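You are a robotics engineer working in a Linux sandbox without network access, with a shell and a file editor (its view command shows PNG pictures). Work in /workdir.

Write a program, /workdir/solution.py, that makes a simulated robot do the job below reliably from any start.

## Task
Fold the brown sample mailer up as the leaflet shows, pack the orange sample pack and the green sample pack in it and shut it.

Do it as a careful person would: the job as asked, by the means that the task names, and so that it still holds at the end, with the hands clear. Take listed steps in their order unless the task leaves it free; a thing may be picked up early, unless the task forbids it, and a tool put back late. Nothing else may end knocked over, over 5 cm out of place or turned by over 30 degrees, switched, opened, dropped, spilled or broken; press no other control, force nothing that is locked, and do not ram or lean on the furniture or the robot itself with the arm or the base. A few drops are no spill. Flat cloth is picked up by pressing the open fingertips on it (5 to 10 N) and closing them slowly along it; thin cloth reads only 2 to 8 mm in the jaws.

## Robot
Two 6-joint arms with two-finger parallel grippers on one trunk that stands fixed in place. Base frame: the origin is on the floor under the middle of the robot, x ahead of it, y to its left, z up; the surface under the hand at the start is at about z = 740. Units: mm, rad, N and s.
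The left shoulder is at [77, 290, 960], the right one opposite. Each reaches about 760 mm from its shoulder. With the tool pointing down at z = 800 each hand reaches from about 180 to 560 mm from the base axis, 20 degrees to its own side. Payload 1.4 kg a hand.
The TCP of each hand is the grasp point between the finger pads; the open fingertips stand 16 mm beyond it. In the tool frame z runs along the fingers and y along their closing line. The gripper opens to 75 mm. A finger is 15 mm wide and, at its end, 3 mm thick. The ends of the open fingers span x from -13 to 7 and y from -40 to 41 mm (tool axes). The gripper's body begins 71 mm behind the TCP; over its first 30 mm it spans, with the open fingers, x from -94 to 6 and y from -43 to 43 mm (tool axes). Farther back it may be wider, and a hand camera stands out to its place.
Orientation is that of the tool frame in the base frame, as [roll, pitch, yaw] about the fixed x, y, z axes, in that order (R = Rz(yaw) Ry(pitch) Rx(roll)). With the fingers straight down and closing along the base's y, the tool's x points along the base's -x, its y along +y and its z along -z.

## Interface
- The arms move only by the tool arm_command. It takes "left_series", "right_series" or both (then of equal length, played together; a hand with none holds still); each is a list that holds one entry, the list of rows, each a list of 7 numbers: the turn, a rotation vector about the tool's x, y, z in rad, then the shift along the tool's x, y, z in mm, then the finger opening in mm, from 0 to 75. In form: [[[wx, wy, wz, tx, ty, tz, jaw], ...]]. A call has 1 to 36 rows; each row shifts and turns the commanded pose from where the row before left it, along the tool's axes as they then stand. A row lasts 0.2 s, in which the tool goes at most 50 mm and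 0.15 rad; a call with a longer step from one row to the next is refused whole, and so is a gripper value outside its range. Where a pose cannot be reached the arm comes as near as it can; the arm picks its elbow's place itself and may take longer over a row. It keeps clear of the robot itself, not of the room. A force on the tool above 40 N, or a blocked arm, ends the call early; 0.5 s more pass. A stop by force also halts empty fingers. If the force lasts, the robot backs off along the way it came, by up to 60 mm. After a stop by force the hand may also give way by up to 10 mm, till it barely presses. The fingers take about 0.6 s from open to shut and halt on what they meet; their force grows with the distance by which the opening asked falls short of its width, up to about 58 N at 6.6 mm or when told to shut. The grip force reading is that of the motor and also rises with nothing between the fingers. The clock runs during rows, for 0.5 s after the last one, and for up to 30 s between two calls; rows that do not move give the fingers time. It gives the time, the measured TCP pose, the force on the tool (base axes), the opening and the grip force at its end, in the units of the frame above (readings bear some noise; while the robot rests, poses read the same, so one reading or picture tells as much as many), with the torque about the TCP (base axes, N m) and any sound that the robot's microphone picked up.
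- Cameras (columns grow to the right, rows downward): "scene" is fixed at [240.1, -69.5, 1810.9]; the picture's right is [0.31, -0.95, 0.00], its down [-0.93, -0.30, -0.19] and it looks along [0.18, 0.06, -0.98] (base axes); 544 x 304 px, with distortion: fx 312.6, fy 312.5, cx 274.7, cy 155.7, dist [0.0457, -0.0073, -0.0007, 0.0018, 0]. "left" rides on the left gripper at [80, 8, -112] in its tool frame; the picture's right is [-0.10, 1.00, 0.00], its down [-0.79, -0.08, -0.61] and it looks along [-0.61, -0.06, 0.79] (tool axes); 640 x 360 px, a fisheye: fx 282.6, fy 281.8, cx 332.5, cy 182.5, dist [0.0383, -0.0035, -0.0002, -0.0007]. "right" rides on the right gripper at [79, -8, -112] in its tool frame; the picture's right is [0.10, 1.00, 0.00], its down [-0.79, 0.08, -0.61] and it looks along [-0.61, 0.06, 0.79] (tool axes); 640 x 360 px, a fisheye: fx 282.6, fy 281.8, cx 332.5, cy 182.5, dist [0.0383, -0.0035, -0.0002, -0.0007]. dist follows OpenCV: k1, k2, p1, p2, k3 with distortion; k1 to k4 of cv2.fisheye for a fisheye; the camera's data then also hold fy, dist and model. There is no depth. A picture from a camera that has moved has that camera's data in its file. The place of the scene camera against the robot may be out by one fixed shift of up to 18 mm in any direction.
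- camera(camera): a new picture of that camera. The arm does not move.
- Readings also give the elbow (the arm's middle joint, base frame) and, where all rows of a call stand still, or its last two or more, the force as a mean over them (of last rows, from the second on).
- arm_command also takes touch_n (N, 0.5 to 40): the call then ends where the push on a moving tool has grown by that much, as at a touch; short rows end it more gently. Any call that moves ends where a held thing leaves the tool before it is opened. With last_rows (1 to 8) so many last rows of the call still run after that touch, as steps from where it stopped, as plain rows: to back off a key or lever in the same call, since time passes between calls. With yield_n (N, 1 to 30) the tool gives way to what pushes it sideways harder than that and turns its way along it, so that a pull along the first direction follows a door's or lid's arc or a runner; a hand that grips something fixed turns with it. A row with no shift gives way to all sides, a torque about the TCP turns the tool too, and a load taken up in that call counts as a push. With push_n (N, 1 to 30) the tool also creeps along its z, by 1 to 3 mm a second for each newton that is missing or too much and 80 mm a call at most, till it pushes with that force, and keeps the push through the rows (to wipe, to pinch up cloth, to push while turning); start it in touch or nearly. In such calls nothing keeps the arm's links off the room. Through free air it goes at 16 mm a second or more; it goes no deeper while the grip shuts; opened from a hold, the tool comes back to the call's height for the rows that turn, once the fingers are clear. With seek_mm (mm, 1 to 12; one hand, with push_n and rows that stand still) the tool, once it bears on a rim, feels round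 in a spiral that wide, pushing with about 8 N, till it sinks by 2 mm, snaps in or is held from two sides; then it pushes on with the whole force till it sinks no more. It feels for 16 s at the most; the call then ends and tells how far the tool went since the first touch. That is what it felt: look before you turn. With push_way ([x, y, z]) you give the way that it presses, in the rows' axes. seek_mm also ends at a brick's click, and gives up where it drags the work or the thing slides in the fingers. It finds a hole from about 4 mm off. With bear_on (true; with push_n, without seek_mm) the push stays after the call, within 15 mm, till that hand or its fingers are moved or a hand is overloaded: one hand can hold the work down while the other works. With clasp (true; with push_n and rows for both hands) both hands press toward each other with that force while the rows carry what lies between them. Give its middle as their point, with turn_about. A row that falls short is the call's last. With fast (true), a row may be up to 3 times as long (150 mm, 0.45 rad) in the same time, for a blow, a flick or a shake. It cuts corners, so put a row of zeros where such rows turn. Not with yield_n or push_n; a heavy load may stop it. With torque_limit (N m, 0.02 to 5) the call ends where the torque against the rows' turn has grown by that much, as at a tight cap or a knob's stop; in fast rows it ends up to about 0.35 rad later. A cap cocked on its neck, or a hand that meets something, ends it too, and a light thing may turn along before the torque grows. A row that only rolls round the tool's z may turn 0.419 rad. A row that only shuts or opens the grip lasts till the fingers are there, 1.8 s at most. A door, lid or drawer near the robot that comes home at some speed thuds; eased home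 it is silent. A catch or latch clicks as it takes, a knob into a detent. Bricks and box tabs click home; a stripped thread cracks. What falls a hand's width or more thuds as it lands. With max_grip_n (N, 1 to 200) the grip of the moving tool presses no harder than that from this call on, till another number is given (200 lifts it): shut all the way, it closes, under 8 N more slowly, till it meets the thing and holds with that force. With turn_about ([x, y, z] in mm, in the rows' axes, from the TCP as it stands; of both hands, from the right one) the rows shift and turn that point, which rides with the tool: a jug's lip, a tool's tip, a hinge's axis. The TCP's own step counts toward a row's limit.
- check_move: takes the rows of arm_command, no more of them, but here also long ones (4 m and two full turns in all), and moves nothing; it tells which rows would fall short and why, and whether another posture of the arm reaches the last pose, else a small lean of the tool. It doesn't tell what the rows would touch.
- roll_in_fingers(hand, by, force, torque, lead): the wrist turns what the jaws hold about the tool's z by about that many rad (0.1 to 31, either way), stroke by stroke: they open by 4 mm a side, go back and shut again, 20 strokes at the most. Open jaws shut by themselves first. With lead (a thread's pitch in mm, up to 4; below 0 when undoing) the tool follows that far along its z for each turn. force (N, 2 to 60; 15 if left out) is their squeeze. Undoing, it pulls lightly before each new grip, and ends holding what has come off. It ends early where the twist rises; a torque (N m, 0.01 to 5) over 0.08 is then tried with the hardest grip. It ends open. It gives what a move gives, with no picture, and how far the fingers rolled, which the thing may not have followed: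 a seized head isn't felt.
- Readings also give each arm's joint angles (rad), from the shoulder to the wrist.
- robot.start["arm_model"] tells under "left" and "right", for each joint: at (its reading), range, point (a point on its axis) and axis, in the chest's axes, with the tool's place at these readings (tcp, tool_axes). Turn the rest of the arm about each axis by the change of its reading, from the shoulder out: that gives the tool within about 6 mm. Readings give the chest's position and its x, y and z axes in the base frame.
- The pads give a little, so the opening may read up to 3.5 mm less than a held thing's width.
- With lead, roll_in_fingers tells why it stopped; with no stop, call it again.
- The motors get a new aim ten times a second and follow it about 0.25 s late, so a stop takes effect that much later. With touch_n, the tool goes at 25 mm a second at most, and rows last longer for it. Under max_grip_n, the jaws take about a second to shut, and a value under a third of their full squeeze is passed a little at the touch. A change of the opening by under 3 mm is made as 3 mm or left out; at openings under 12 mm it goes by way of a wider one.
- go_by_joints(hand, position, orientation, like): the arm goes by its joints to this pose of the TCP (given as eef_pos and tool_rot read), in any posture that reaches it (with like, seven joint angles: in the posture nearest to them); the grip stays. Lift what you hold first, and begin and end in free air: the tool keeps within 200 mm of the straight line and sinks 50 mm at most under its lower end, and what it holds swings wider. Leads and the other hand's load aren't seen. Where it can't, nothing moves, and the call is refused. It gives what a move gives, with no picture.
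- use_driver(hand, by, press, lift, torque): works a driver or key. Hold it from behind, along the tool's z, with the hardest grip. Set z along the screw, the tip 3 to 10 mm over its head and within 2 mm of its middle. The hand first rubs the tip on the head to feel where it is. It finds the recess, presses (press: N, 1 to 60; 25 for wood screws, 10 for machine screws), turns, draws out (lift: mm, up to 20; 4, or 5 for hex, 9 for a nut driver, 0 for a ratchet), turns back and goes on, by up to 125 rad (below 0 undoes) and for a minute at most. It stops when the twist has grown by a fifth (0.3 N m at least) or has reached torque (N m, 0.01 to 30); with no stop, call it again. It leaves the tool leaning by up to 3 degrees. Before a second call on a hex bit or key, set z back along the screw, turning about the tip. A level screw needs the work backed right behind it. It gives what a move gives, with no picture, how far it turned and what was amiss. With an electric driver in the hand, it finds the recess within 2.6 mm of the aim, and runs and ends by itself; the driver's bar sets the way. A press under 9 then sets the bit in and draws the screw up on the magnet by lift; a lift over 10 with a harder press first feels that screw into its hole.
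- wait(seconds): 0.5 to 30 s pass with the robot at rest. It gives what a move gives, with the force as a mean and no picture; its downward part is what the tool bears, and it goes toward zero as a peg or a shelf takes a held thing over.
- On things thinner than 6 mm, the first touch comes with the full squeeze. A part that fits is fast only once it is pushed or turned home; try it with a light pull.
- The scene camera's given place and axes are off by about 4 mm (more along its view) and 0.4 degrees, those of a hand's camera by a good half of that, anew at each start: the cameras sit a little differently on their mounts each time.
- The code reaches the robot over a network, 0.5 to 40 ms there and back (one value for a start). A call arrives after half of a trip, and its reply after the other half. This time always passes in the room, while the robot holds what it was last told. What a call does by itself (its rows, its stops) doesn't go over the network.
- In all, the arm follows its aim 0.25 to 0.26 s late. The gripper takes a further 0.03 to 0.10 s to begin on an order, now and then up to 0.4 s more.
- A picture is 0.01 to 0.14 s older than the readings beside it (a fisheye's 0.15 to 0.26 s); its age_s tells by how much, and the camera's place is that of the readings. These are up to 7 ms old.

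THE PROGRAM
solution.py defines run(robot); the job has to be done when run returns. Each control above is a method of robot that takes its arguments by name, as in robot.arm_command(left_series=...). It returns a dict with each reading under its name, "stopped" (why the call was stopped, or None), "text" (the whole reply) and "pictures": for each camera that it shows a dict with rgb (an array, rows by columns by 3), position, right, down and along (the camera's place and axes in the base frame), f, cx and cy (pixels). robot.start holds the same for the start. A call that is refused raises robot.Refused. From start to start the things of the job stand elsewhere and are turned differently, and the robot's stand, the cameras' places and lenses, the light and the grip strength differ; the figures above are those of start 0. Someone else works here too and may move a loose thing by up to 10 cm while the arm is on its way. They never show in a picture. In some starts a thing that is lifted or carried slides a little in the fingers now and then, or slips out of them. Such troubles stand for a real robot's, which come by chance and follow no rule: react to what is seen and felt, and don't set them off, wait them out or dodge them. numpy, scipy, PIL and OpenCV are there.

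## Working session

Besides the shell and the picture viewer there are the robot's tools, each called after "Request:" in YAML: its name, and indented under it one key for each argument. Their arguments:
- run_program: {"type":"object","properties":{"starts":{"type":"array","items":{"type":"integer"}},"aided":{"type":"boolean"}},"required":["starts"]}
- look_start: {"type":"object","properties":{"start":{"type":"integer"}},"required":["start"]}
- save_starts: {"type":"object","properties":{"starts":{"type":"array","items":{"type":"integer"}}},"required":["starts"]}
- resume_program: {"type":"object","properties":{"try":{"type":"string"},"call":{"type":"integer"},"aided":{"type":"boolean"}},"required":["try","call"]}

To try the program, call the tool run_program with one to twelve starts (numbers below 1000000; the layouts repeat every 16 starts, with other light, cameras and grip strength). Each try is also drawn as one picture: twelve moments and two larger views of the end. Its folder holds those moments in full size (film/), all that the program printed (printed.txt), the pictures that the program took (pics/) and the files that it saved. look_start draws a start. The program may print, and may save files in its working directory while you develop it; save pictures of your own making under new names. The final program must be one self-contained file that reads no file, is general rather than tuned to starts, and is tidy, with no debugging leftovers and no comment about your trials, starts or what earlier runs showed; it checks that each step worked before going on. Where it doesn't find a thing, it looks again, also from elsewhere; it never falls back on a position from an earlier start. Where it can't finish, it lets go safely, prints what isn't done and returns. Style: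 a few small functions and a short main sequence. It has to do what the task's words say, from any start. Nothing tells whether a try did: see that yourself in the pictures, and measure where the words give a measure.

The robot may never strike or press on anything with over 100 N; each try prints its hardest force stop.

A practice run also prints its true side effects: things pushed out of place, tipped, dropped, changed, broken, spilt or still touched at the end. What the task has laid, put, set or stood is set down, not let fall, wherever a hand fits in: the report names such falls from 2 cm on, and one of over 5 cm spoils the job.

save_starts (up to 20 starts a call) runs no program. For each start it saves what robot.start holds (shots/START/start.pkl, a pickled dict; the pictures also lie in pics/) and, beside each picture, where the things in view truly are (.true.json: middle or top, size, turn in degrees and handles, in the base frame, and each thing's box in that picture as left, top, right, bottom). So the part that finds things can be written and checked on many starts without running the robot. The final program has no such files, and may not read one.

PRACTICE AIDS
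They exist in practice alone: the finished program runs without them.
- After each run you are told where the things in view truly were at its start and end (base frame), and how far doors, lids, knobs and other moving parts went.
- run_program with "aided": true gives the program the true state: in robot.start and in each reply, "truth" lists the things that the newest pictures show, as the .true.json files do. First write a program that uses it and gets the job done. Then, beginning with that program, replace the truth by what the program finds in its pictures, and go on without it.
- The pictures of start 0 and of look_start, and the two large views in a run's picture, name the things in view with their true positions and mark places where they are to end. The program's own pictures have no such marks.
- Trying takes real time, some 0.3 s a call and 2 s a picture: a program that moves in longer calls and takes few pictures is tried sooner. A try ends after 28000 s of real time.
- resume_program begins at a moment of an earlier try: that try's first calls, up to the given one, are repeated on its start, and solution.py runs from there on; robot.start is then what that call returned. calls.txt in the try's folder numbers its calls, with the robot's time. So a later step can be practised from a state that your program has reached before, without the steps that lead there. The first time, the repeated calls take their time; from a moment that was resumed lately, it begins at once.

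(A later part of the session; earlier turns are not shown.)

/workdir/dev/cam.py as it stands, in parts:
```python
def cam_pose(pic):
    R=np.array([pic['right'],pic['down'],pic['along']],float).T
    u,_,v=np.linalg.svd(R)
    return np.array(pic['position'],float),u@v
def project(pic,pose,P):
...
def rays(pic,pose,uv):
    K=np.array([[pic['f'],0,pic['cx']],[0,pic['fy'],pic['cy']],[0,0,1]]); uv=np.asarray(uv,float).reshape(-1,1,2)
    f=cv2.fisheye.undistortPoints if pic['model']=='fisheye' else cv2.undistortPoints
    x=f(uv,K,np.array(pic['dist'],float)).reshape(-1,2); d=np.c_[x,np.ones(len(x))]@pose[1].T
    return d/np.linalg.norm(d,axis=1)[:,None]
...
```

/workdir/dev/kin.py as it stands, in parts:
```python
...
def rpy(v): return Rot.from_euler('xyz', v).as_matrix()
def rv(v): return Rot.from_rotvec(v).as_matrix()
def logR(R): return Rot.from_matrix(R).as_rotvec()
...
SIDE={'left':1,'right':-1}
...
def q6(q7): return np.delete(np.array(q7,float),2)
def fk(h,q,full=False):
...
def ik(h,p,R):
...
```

View /workdir/v/a.png

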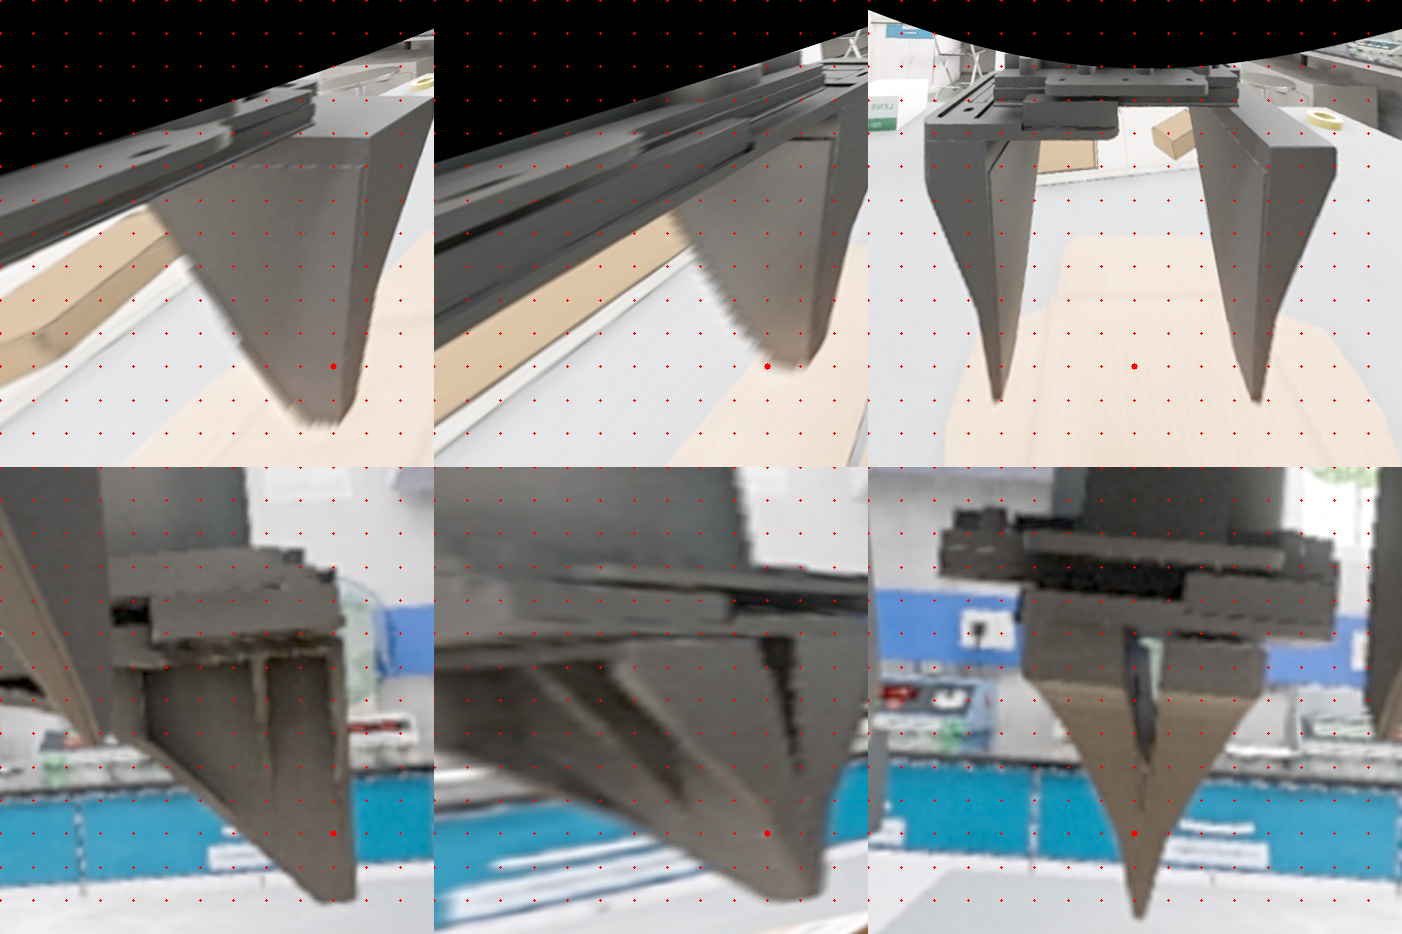

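View /workdir/v/b.png

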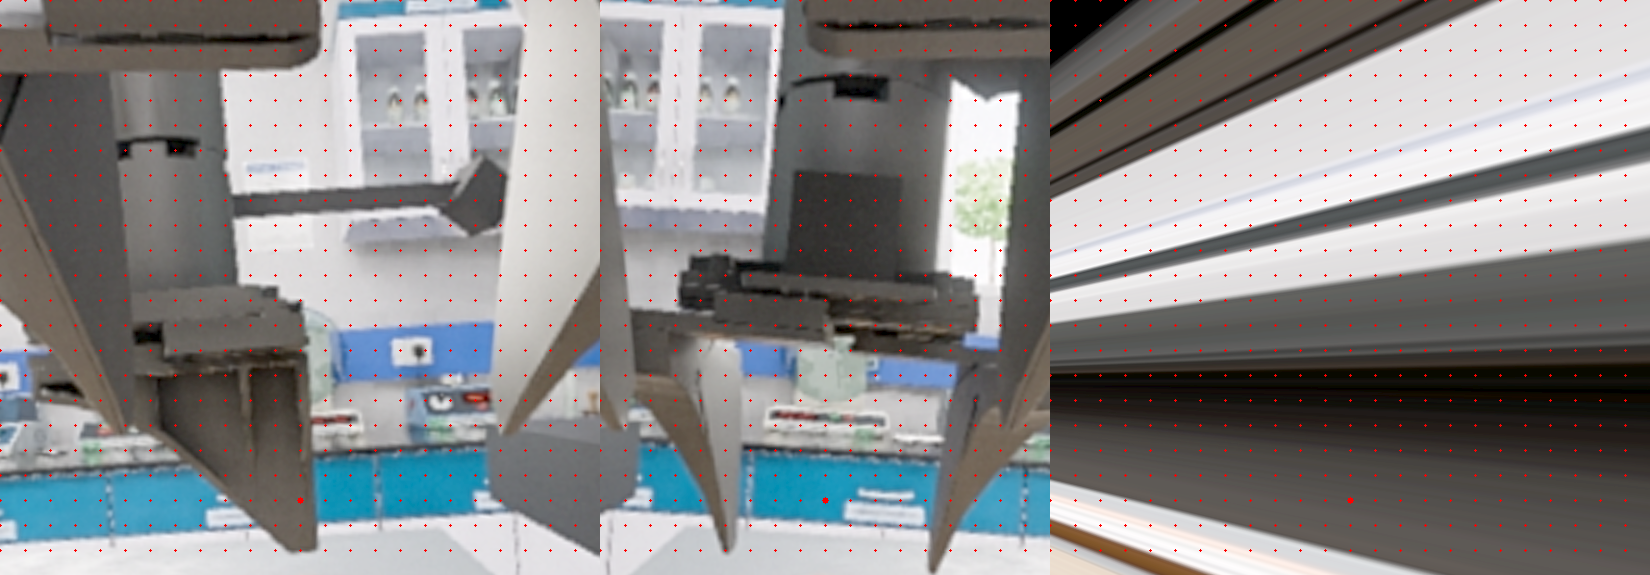

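```bash
cd /workdir; cat > dev/t7.py <<'EOF'
for f in ('kin','cam','fit0'): exec(open(f'dev/{f}.py').read())
obs,P,N=pickle.load(open('dev/obs.pkl','rb'))
for s in (0,14,10):
 for h in SIDE:
  T=[];E=[]
  for o in [o for o in obs if o['s']==s and o['h']==h][:26]:
    st=o['st']; q=q6(st[h+'_joint angles']); p,R,Pj,A=fk(h,q,True)
    J=np.c_[np.cross(A,p-Pj)/1000,A]; T.append(J@np.r_[st[h+'_wrist_force'],st[h+'_ft_torque']]); E.append(ik(h,*o['cmd'][:2])[0]-q)
  T=np.array(T);E=np.array(E)
  print(s,h,'kp',np.array([np.polyfit(E[:,i],-T[:,i],1)[0] for i in range(6)]).round(1),'corr',np.array([np.corrcoef(E[:,i],-T[:,i])[0,1] for i in range(6)]),'|T|',np.median(abs(T),0),'|E|',np.degrees(np.median(abs(E),0)))
EOF
python3 dev/t7.py| tr -s ' '; python3 dev/t5.py jo,ts,tr,bs,br,g,fr | tr -s ' '
```

```text
0 left kp [ 39. -20.5 52.1 -42.3 3.9 9.9] corr [ 0.3 -0.3 0.35 -0.56 0.29 0.48] |T| [0.21 0.37 1.21 0.77 0.09 0.06] |E| [0.12 0.29 0.29 0.66 0.53 0.53]
0 right kp [ 8. -14.6 77.5 -59.8 2.7 1.7] corr [ 0.1 -0.25 0.41 -0.55 0.27 0.09] |T| [0.3 0.32 1.18 0.85 0.07 0.09] |E| [0.16 0.26 0.26 0.31 0.55 0.48]
14 left kp [-17.5 -14.9 25.8 -45.6 8.1 11.6] corr [-0.19 -0.24 0.27 -0.46 0.51 0.41] |T| [0.24 0.48 1.36 0.9 0.12 0.1 ] |E| [0.18 0.32 0.53 0.49 0.44 0.44]
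14 right kp [-16.6 -12.8 48.9 -44.5 0. 5.4] corr [-0.12 -0.19 0.3 -0.46 0.01 0.24] |T| [0.24 0.31 1.19 0.81 0.07 0.12] |E| [0.13 0.29 0.32 0.46 0.6 0.5 ]
10 left kp [ 7.9 -32.4 83. -52.3 2.2 -0.8] corr [ 0.07 -0.42 0.58 -0.67 0.21 -0.05] |T| [0.12 0.41 1.22 0.79 0.06 0.1 ] |E| [0.12 0.22 0.38 0.54 0.55 0.57]
10 right kp [-24.1 -44.7 91.4 -60.6 7.1 3. ] corr [-0.14 -0.37 0.43 -0.53 0.52 0.15] |T| [0.22 0.67 1.39 1.22 0.08 0.08] |E| [0.06 0.27 0.34 0.52 0.54 0.6 ]
['jo', 'ts', 'tr', 'bs', 'br', 'g', 'fr']
 (0, 'left') 3.23 [0.59 0.78 0.55 0.15 0.13 0.15] [-0.2 0.4 0.5 0.3 -1.1 -1.6 0.5 0.1 0.5 -0.1 0.1 1.5 6.4 -3.7 0.8 0.1 -1.5 0.1 0.1 0.8 1.7 -0.3 -0.2 -0.1 -0.1 -0.1 -0.1]
 (0, 'right') 2.87 [0.53 0.65 0.35 0.13 0.16 0.15] [ 0.1 0.4 -0.3 -2.6 -0.2 -0.8 -0.3 0.1 4.8 -0. -0. -0.9 -9.7 3.9 0.8 -0.2 -1.1 0. 0.1 0.7 1.3 -0.1 -0.2 -0.2 -0.2 -0.2 -0.2]
 (14, 'left') 3.28 [0.63 0.71 0.51 0.12 0.09 0.14] [-0.3 1.1 -0.2 0.4 -0.3 3.4 -3.8 -0.9 3.6 0.1 0.1 -2.7 -0.6 2.7 2.8 0.2 -1.2 0. 0.1 0.6 0.7 -0. -0.2 -0.1 -0.1 -0.2 -0. ]
 (14, 'right') 2.64 [0.52 0.6 0.35 0.09 0.12 0.11] [ 0.4 0.8 1.4 -3.2 1. 2. -3.6 1.1 2.2 -0.1 -0.1 1.1 -3.4 -0.6 5.2 0.1 -2.1 0.1 0.1 0.6 1.8 0. -0.2 -0.1 -0.1 -0.1 -0.1]
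 (10, 'left') 3.07 [0.51 0.83 0.4 0.15 0.08 0.15] [-0.8 0.2 0.3 1.2 -3.4 0.2 -1.8 1.9 3. 0. -0.1 -1.6 10.3 4.5 0.9 0.3 -1.2 0.1 0.1 0.7 2.6 0. -0.2 -0.1 -0.2 -0.1 -0.1]
 (10, 'right') 3.02 [0.48 0.75 0.37 0.1 0.08 0.09] [-0.2 1.4 -1.1 1.3 -0.4 0.8 -2. 1.6 -0.1 0. -0.1 -0.5 6.7 3.1 -0. 0.2 -1.3 0. 0.3 -0.1 1.5 0.2 -0.2 -0.1 -0.1 -0.1 -0.1]
```

```bash
cd /workdir; cat > dev/t8.py <<'EOF'
for f in ('kin','cam'): exec(open(f'dev/{f}.py').read())
rows=[]
for h in SIDE:
  ims=[]
  for i in range(12):
    st=pickle.load(open(f'shots/{i}/start.pkl','rb')); pic=st['pictures'][h]
    tp,tR=np.array(st[h+'_eef_pos']),rpy(st[h+'_tool_rot']); p,R=cam_pose(pic); pose=((p-tp)@tR,tR.T@R)
    if i<8: print(h,i,pose[0],np.degrees(logR(pose[1])),pic['f'],pic['cx'],pic['cy'],pic['rgb'].shape,pic['model'],st[h+'_finger_gap'],st['pictures']['scene']['rgb'].shape,st['pictures']['scene']['f'])
    res=.25; Z,Y=np.meshgrid(np.arange(-15,22,res),np.arange(-50,50,res),indexing='ij')
    uv=project(pic,pose,np.stack([Y*0+2,Y,Z],-1)).astype(np.float32)
    im=cv2.remap(pic['rgb'],uv[...,0],uv[...,1],cv2.INTER_CUBIC)[:,:,::-1].copy()
    for y in (-38.5,38.5): cv2.circle(im,(int((y+50)/res),int(31/res)),2,(0,0,255),-1)
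    ims.append(im)
  rows+=[np.hstack(ims[k:k+4]) for k in (0,4,8)]
cv2.imwrite('v/a.png',np.vstack(rows))
EOF
python3 dev/t8.py | tr -s ' '
```

```text
left 0 [ 80.88 8.84 -111.95] [-28.46 -31.35 91.83] 282.6 332.5 182.5 (360, 640, 3) fisheye 75.0 (304, 544, 3) 312.6
left 1 [ 80.01 6.54 -112.16] [-28.42 -31.48 91.83] 282.6 332.5 182.5 (360, 640, 3) fisheye 75.1 (304, 544, 3) 222.3
left 2 [ 80.61 9. -112.19] [-28.43 -31.41 91.78] 282.6 332.5 182.5 (360, 640, 3) fisheye 74.9 (304, 544, 3) 333.4
left 3 [ 80.59 6.75 -112.16] [-28.51 -31.39 91.74] 282.6 332.5 182.5 (360, 640, 3) fisheye 75.0 (304, 544, 3) 410.4
left 4 [ 80.2 7.06 -111.88] [-28.44 -31.4 91.85] 282.6 332.5 182.5 (360, 640, 3) fisheye 75.0 (304, 544, 3) 301.3
left 5 [ 79.61 9.13 -111.99] [-28.35 -31.37 91.82] 282.6 332.5 182.5 (360, 640, 3) fisheye 74.9 (304, 544, 3) 235.9
left 6 [ 79.9 6.71 -111.66] [-28.43 -31.38 91.7 ] 282.6 332.5 182.5 (360, 640, 3) fisheye 75.0 (304, 544, 3) 407.0
left 7 [ 80.97 6.73 -111.76] [-28.45 -31.4 91.82] 282.6 332.5 182.5 (360, 640, 3) fisheye 74.9 (304, 544, 3) 334.6
right 0 [ 80.02 -9.48 -112.23] [-30.55 -27.67 81.1 ] 282.6 332.5 182.5 (360, 640, 3) fisheye 75.0 (304, 544, 3) 312.6
right 1 [ 77.69 -7.66 -112.15] [-30.55 -27.8 81.15] 282.6 332.5 182.5 (360, 640, 3) fisheye 75.1 (304, 544, 3) 222.3
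right 2 [ 80.15 -9.71 -112.05] [-30.57 -27.68 81.07] 282.6 332.5 182.5 (360, 640, 3) fisheye 74.9 (304, 544, 3) 333.4
right 3 [ 78.12 -8.43 -111.98] [-30.6 -27.74 81.01] 282.6 332.5 182.5 (360, 640, 3) fisheye 75.0 (304, 544, 3) 410.4
right 4 [ 78.22 -7.86 -111.96] [-30.59 -27.68 81.2 ] 282.6 332.5 182.5 (360, 640, 3) fisheye 75.0 (304, 544, 3) 301.3
right 5 [ 80.75 -8.7 -112.16] [-30.59 -27.72 81.19] 282.6 332.5 182.5 (360, 640, 3) fisheye 74.9 (304, 544, 3) 235.9
right 6 [ 78.34 -7.56 -111.8 ] [-30.53 -27.81 81.08] 282.6 332.5 182.5 (360, 640, 3) fisheye 75.0 (304, 544, 3) 407.0
right 7 [ 77.97 -9.09 -111.74] [-30.55 -27.8 81.1 ] 282.6 332.5 182.5 (360, 640, 3) fisheye 74.9 (304, 544, 3) 334.6
```

View /workdir/v/a.png

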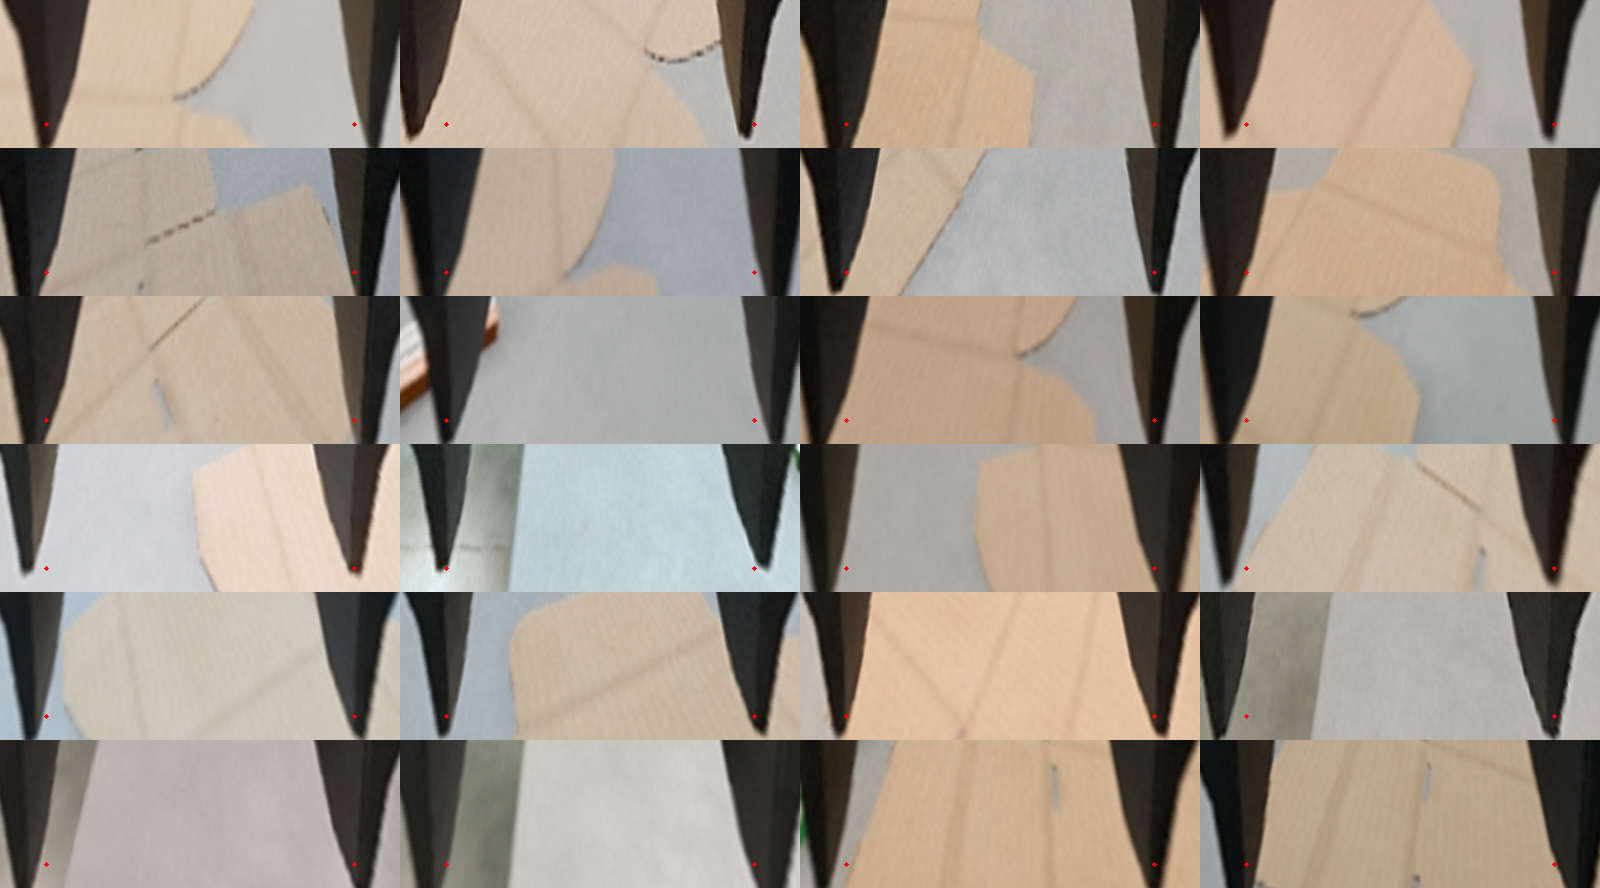

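```bash
cd /workdir; cat > dev/t9.py <<'EOF'
for f in ('kin','cam'): exec(open(f'dev/{f}.py').read())
obs,P,N=pickle.load(open('dev/obs.pkl','rb'))
# refined straight pieces
k=0
while k<len(P):
    j=k
    while j+1<len(P) and np.allclose(N[j+1],N[k]) : j+=1
    if P[k,1]>=0 or abs(P[k,1]+P[j,1])<5:
        if j-k>=2:
            T=np.cross(N[k],[0,0,1]); t=P[k:j+1]@T; d=P[k:j+1]@N[k]; c=np.polyfit(t,d,1); print(*[(T*x+N[k]*np.polyval(c,x))[:2].round(1) for x in (t[0],t[-1])],end=' | ')
        else: print(P[k:j+1,:2].round(1).tolist(),end=' | ')
    k=j+1
print()
MOUNT={'left':([80.3,7.8,-112],rv(np.radians([-28.43,-31.39,91.8]))),'right':([79.2,-8.5,-112],rv(np.radians([-30.57,-27.74,81.1])))}
def tips(h,pics):
    g=np.max([p['rgb'].mean(2) for p in pics],0).astype(np.float32); out=[]
    for y in (-38.7,38.7):
        u,v=project(pics[0],MOUNT[h],[6,y,15]).astype(int)
        w=cv2.resize(g[v-22:v+23,u-22:u+23],None,fx=5,fy=5,interpolation=cv2.INTER_CUBIC)
        n,lab,st,_=cv2.connectedComponentsWithStats((w<(np.median(w)+w.min())/2).astype(np.uint8))
        r,c=np.nonzero(lab==1+st[1:,4].argmax()); top=r.min()
        out.append([u-22.4+c[(r>top+5)&(r<top+25)].mean()/5,v-22.4+top/5])
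    d=rays(pics[0],MOUNT[h],out)
    a=np.linalg.lstsq(np.c_[-d[0],d[1]],[0,77.4,0],rcond=None)[0]
    return np.array([6,0,15])-(a[0]*d[0]+a[1]*d[1])/2, a[1]*d[1]-a[0]*d[0]
for h in SIDE:
    M=[]
    for i in range(16):
        st=pickle.load(open(f'shots/{i}/start.pkl','rb')); M.append(np.concatenate(tips(h,[st['pictures'][h]])))
    print(np.array(M).T[[0,1,2,3]].round(1),np.mean(M,0),np.std(M,0))
    L=pickle.load(open('runs/004_start0/log.pkl','rb'))
    print([tips(h,[l['pic']])[0].round(1) for l in L if l['cam']==h][:6])
EOF
python3 dev/t9.py | tr -s ' '
```

```text
[[-115.6, 6.1]] | [[-120.6, 9.5]] | [-124. 13.1] [-123.9 91.9] | [-122.1 96. ] [-119.8 125.7] | [-118.6 128.7] [-108. 148.] | [-104.8 151.2] [-70.2 151.3] | [[-66.0, 148.4]] | [-62.5 149.2] [-62.8 157.8] | [[-60.8, 161.1]] | [-58.9 162.2] [-55.8 225.9] | [-56.5 227.5] [ 56.5 228. ] | [ 56.3 225.9] [ 59.3 162.2] | [[60.8, 161.3]] | [ 63.3 157.8] [ 62.9 149.2] | [[66.3, 148.1]] | [ 70.2 151.5] [104.8 151.5] | [108.5 148.3] [119.1 129. ] | [120.4 125.8] [122.5 96. ] | [[127.5, 93.9]] | [129.6 99.2] [136.6 110.3] | [139.3 113.8] [155.6 127.6] | [159.3 130.2] [178.3 140.5] | [183.2 140.4] [213.8 140.3] | [218.8 138.9] [236.7 89.1] | [[241.3, 87.3]] | [246. 82.7] [282.9 81.8] | [286.4 80.2] [293.7 75.4] | [296.1 72.6] [299.8 64.2] | [300.4 60. ] [300.4 -60. ] | [[-113.7, -2.0], [-113.7, 2.0]] | [22.6 88.7] [43.4 88.7] | [[44.9, 91.2]] | [43.4 93.2] [22.6 93.2] | [[20.2, 91.2]] | [-22.6 88.7] [-43.4 88.6] | [[-44.4, 91.2]] | [-43.4 93. ] [-22.6 93.1] | [[-19.5, 91.2]] | 
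[[ 79.2 77.7 78.9 81.1 76.3 74.2 80. 76.5 76.7 77. 77. 74.1 79.1 80.4 75.7 75.5]
 [ 6.1 10.6 7.8 9.2 7.1 7.1 7.3 7.3 8.5 5.6 10.2 8.6 11.3 8.7 8.1 9. ]
 [-110.2 -106.2 -114.9 -110.9 -109.6 -108.4 -111.5 -110.5 -111.1 -109.3 -108.3 -105.2 -109.5 -114.5 -108.6 -108.2]
 [ -0.1 -0.1 -0.5 0.2 -0.2 -0.1 0.1 0.3 0.3 0.1 -0.1 -0. 0.2 -0.2 0.1 0.2]] [ 77.47 8.27 -109.8 0.02 77.4 0.01] [2.07 1.52 2.46 0.22 0. 0.12]
[array([ 79.3, 6.1, -110.5]), array([ 70.3, 9.6, -97.6]), array([ 79.2, 6.2, -110.5]), array([ 79.3, 6.1, -110.4]), array([ 79.3, 6.1, -110.4]), array([ 79.2, 6.1, -110.3])]
[[ 78.7 77.8 74.5 77. 76.7 81.8 78.3 75.6 76.5 75.4 76.7 75.8 78.9 76.6 75.5 77.1]
 [ -6.4 -8. -7.5 -5.1 -5.9 -8.6 -7.2 -4.9 -6.1 -6.7 -5.2 -8.7 -7.1 -9.5 -7.3 -6.8]
 [-105.3 -106.7 -106.9 -108.3 -109.2 -112.9 -110.8 -107.4 -107.7 -110. -109.2 -111.2 -109.2 -106.2 -109.5 -109.1]
 [ 0.1 -0.1 -0.1 -0.1 -0.2 -0.1 -0.1 -0.2 -0.4 0.1 0.1 -0.5 -0.4 -0.3 -0.1 -0.2]] [ 77.07 -6.93 -108.74 -0.16 77.4 -0.09] [1.7 1.29 1.92 0.18 0. 0.1 ]
[array([ 78.4, -6.6, -105. ]), array([ 78.7, -6.5, -105.4]), array([ 78.7, -6.5, -105.5]), array([ 78.8, -6.5, -105.6]), array([ 78.7, -6.5, -105.5]), array([ 78.8, -6.5, -105.6])]
```

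```bash
cd /workdir; cat > dev/t10.py <<'EOF'
for f in ('kin','cam'): exec(open(f'dev/{f}.py').read())
def grav(h,q):
    p,R,Pj,A=fk(h,q,True)
    ms=[(1.25,(Pj[1]+Pj[2])/2,1),(0.85,(Pj[2]+Pj[3])/2,2),(0.46,(Pj[3]+Pj[4])/2,3),(0.35,Pj[4]+R[:,2]*20,4),(0.6,Pj[4]+R[:,2]*75,5)]
    return [sum(A[i]@np.cross(c-Pj[i],[0,0,-9.81e-3*m]) for m,c,k in ms if k>=i) for i in range(6)]
for s in (0,14,10):
  L=pickle.load(open(f'runs/004_start{s}/log.pkl','rb'))
  for h in SIDE:
    l=[x for x in L if x['cam']==h][:22]
    qc=np.array([ik(h,*x['cmd'][h][:2])[0] for x in l]); q=np.array([q6(x['st'][h+'_joint angles']) for x in l])
    E=np.degrees(qc-q)[1:]; S=np.sign(np.diff(qc,axis=0)); G=np.array([grav(h,a) for a in q[1:]])
    out=[]
    for j in range(6):
        A=np.c_[S[:,j],np.ones(len(S))]; c=np.linalg.lstsq(A,E[:,j],rcond=None)[0]; out.append(np.r_[c,(E[:,j]-A@c).std()])
    print(s,h,*out)
    if s==0 and h=='left':
        for i in range(21): print(np.degrees(np.diff(qc,axis=0))[i].round(0),E[i], (l[i+1]['cmd'][h][0]-l[i+1]['st'][h+'_eef_pos']).round(1))
EOF
python3 dev/t10.py | tr -s ' '
```

```text
0 left [ 0.06 -0.01 0.16] [0.29 0.16 0.19] [ 0.25 -0.36 0.36] [0.6 0.16 0.38] [ 0.49 -0.03 0.13] [0.26 0.26 0.19]
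[-3. -8. 4. 1. 5. 10.] [-0.27 0.11 -0.21 0.41 0.34 0.53] [0.5 2.9 0.3]
[ 24. -36. 61. -59. 28. 2.] [-0.1 -0.2 0.11 -0.69 0.44 0.39] [ 2.6 -0.3 2.1]
[-24. -12. -5. 25. -21. 40.] [-0.12 0.03 -0.17 0.54 -0.55 0.42] [-2. -0.3 0.8]
[15. -6. 2. 3. 20. 2.] [ 0.13 0.06 -0.23 0.69 0.53 0.66] [-1.3 1.7 0.4]
[ 1. 15. 10. -36. 0. 1.] [-0.09 0.4 -0.15 -0.79 0.21 0.59] [ 2.2 -1.5 -0.4]
[ -4. 20. -42. 49. -8. 15.] [ 0.04 0.53 -0.17 0.12 -0.38 0.6 ] [-0.8 -1.5 -2. ]
[ -6. 24. -25. 8. -11. 1.] [-0.16 0.45 -1.11 1.32 -0.48 0.19] [-0.9 0.1 2.2]
[ 28. -16. 18. -1. 33. 3.] [-0.03 -0.07 -0.17 -0.39 0.59 0.22] [ 2.4 -1.4 1. ]
[-39. -21. 45. -53. -45. 6.] [-0.09 -0.22 0.17 -0.91 -0.62 0.62] [ 1.5 -2.5 2.2]
[ 22. 20. -36. 33. 30. 3.] [ 0.23 0.42 -0.68 0.94 0.63 0.53] [-0.4 0.8 0.6]
[-15. 10. -20. 27. -21. 3.] [-0.02 0.36 -0.29 0.43 -0.56 0.59] [-1.9 -0.8 -0.3]
[-10. -0. 7. -3. -11. 26.] [-0.13 0.05 -0.27 -0.2 -0.77 0.49] [ 1.6 -2.4 1.3]
[ 11. -28. 18. -9. 14. 2.] [-0.05 -0.51 0.26 -0.56 0.62 0.37] [2. 0.8 0.7]
[ -3. 34. -26. 5. -3. 4.] [-0.37 0.93 -1.69 1.44 -0.52 0.36] [ 2.1 -0.5 1.3]
[27. -3. 1. -2. 41. 2.] [-0.1 -0.15 -0.16 -0.3 0.56 0.13] [ 2.9 -0.7 1.6]
[ -5. -13. 9. -4. -18. 3.] [-0.07 -0.06 -0.55 0.09 -0.47 0.52] [ 0.7 -3.4 3.1]
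[ -4. 15. -10. 3. 3. 11.] [ 0.2 0.16 -0.69 1. 0.43 0.83] [-0.8 0.5 1.8]
[-10. 10. -13. 16. -18. 15.] [ 0.12 0.5 -0.43 0.72 -0.34 0.56] [-1.8 -1. -0.7]
[ -2. -43. 71. -67. 1. 15.] [ 0.07 -0.37 0.21 -0.88 0.21 0.77] [ 2.1 -2.2 2.2]
[ 5. 2. -3. 3. 3. 3.] [ 0.15 0.32 -0.31 0.66 0.33 0.69] [-0.6 0.7 -1.8]
[ 3. -8. 9. -0. 10. 10.] [ 0.36 -0.27 -0.35 0.24 0.54 0.83] [ 1.5 -2.1 2.7]
0 right [0.09 0.04 0.26] [0.26 0.11 0.27] [0.09 0.05 0.36] [ 0.43 -0.26 0.23] [ 0.59 -0.02 0.14] [0.26 0.26 0.26]
14 left [-0.04 -0.06 0.19] [0.43 0.26 0.39] [ 0.4 -0.46 0.73] [0.52 0.16 0.41] [ 0.47 -0.03 0.16] [0.25 0.25 0.21]
14 right [0.04 0.07 0.16] [ 0.22 -0.03 0.28] [0.17 0.05 0.39] [ 0.41 -0.02 0.36] [0.59 0.02 0.13] [0.26 0.26 0.22]
10 left [0.01 0.05 0.13] [0.28 0.1 0.26] [ 0.34 -0.26 0.38] [0.59 0.12 0.34] [0.53 0. 0.21] [0.29 0.29 0.17]
10 right [0.01 0.04 0.14] [0.26 0.1 0.22] [ 0.14 -0.32 0.36] [0.56 0.12 0.29] [0.52 0.06 0.15] [0.29 0.29 0.14]
```

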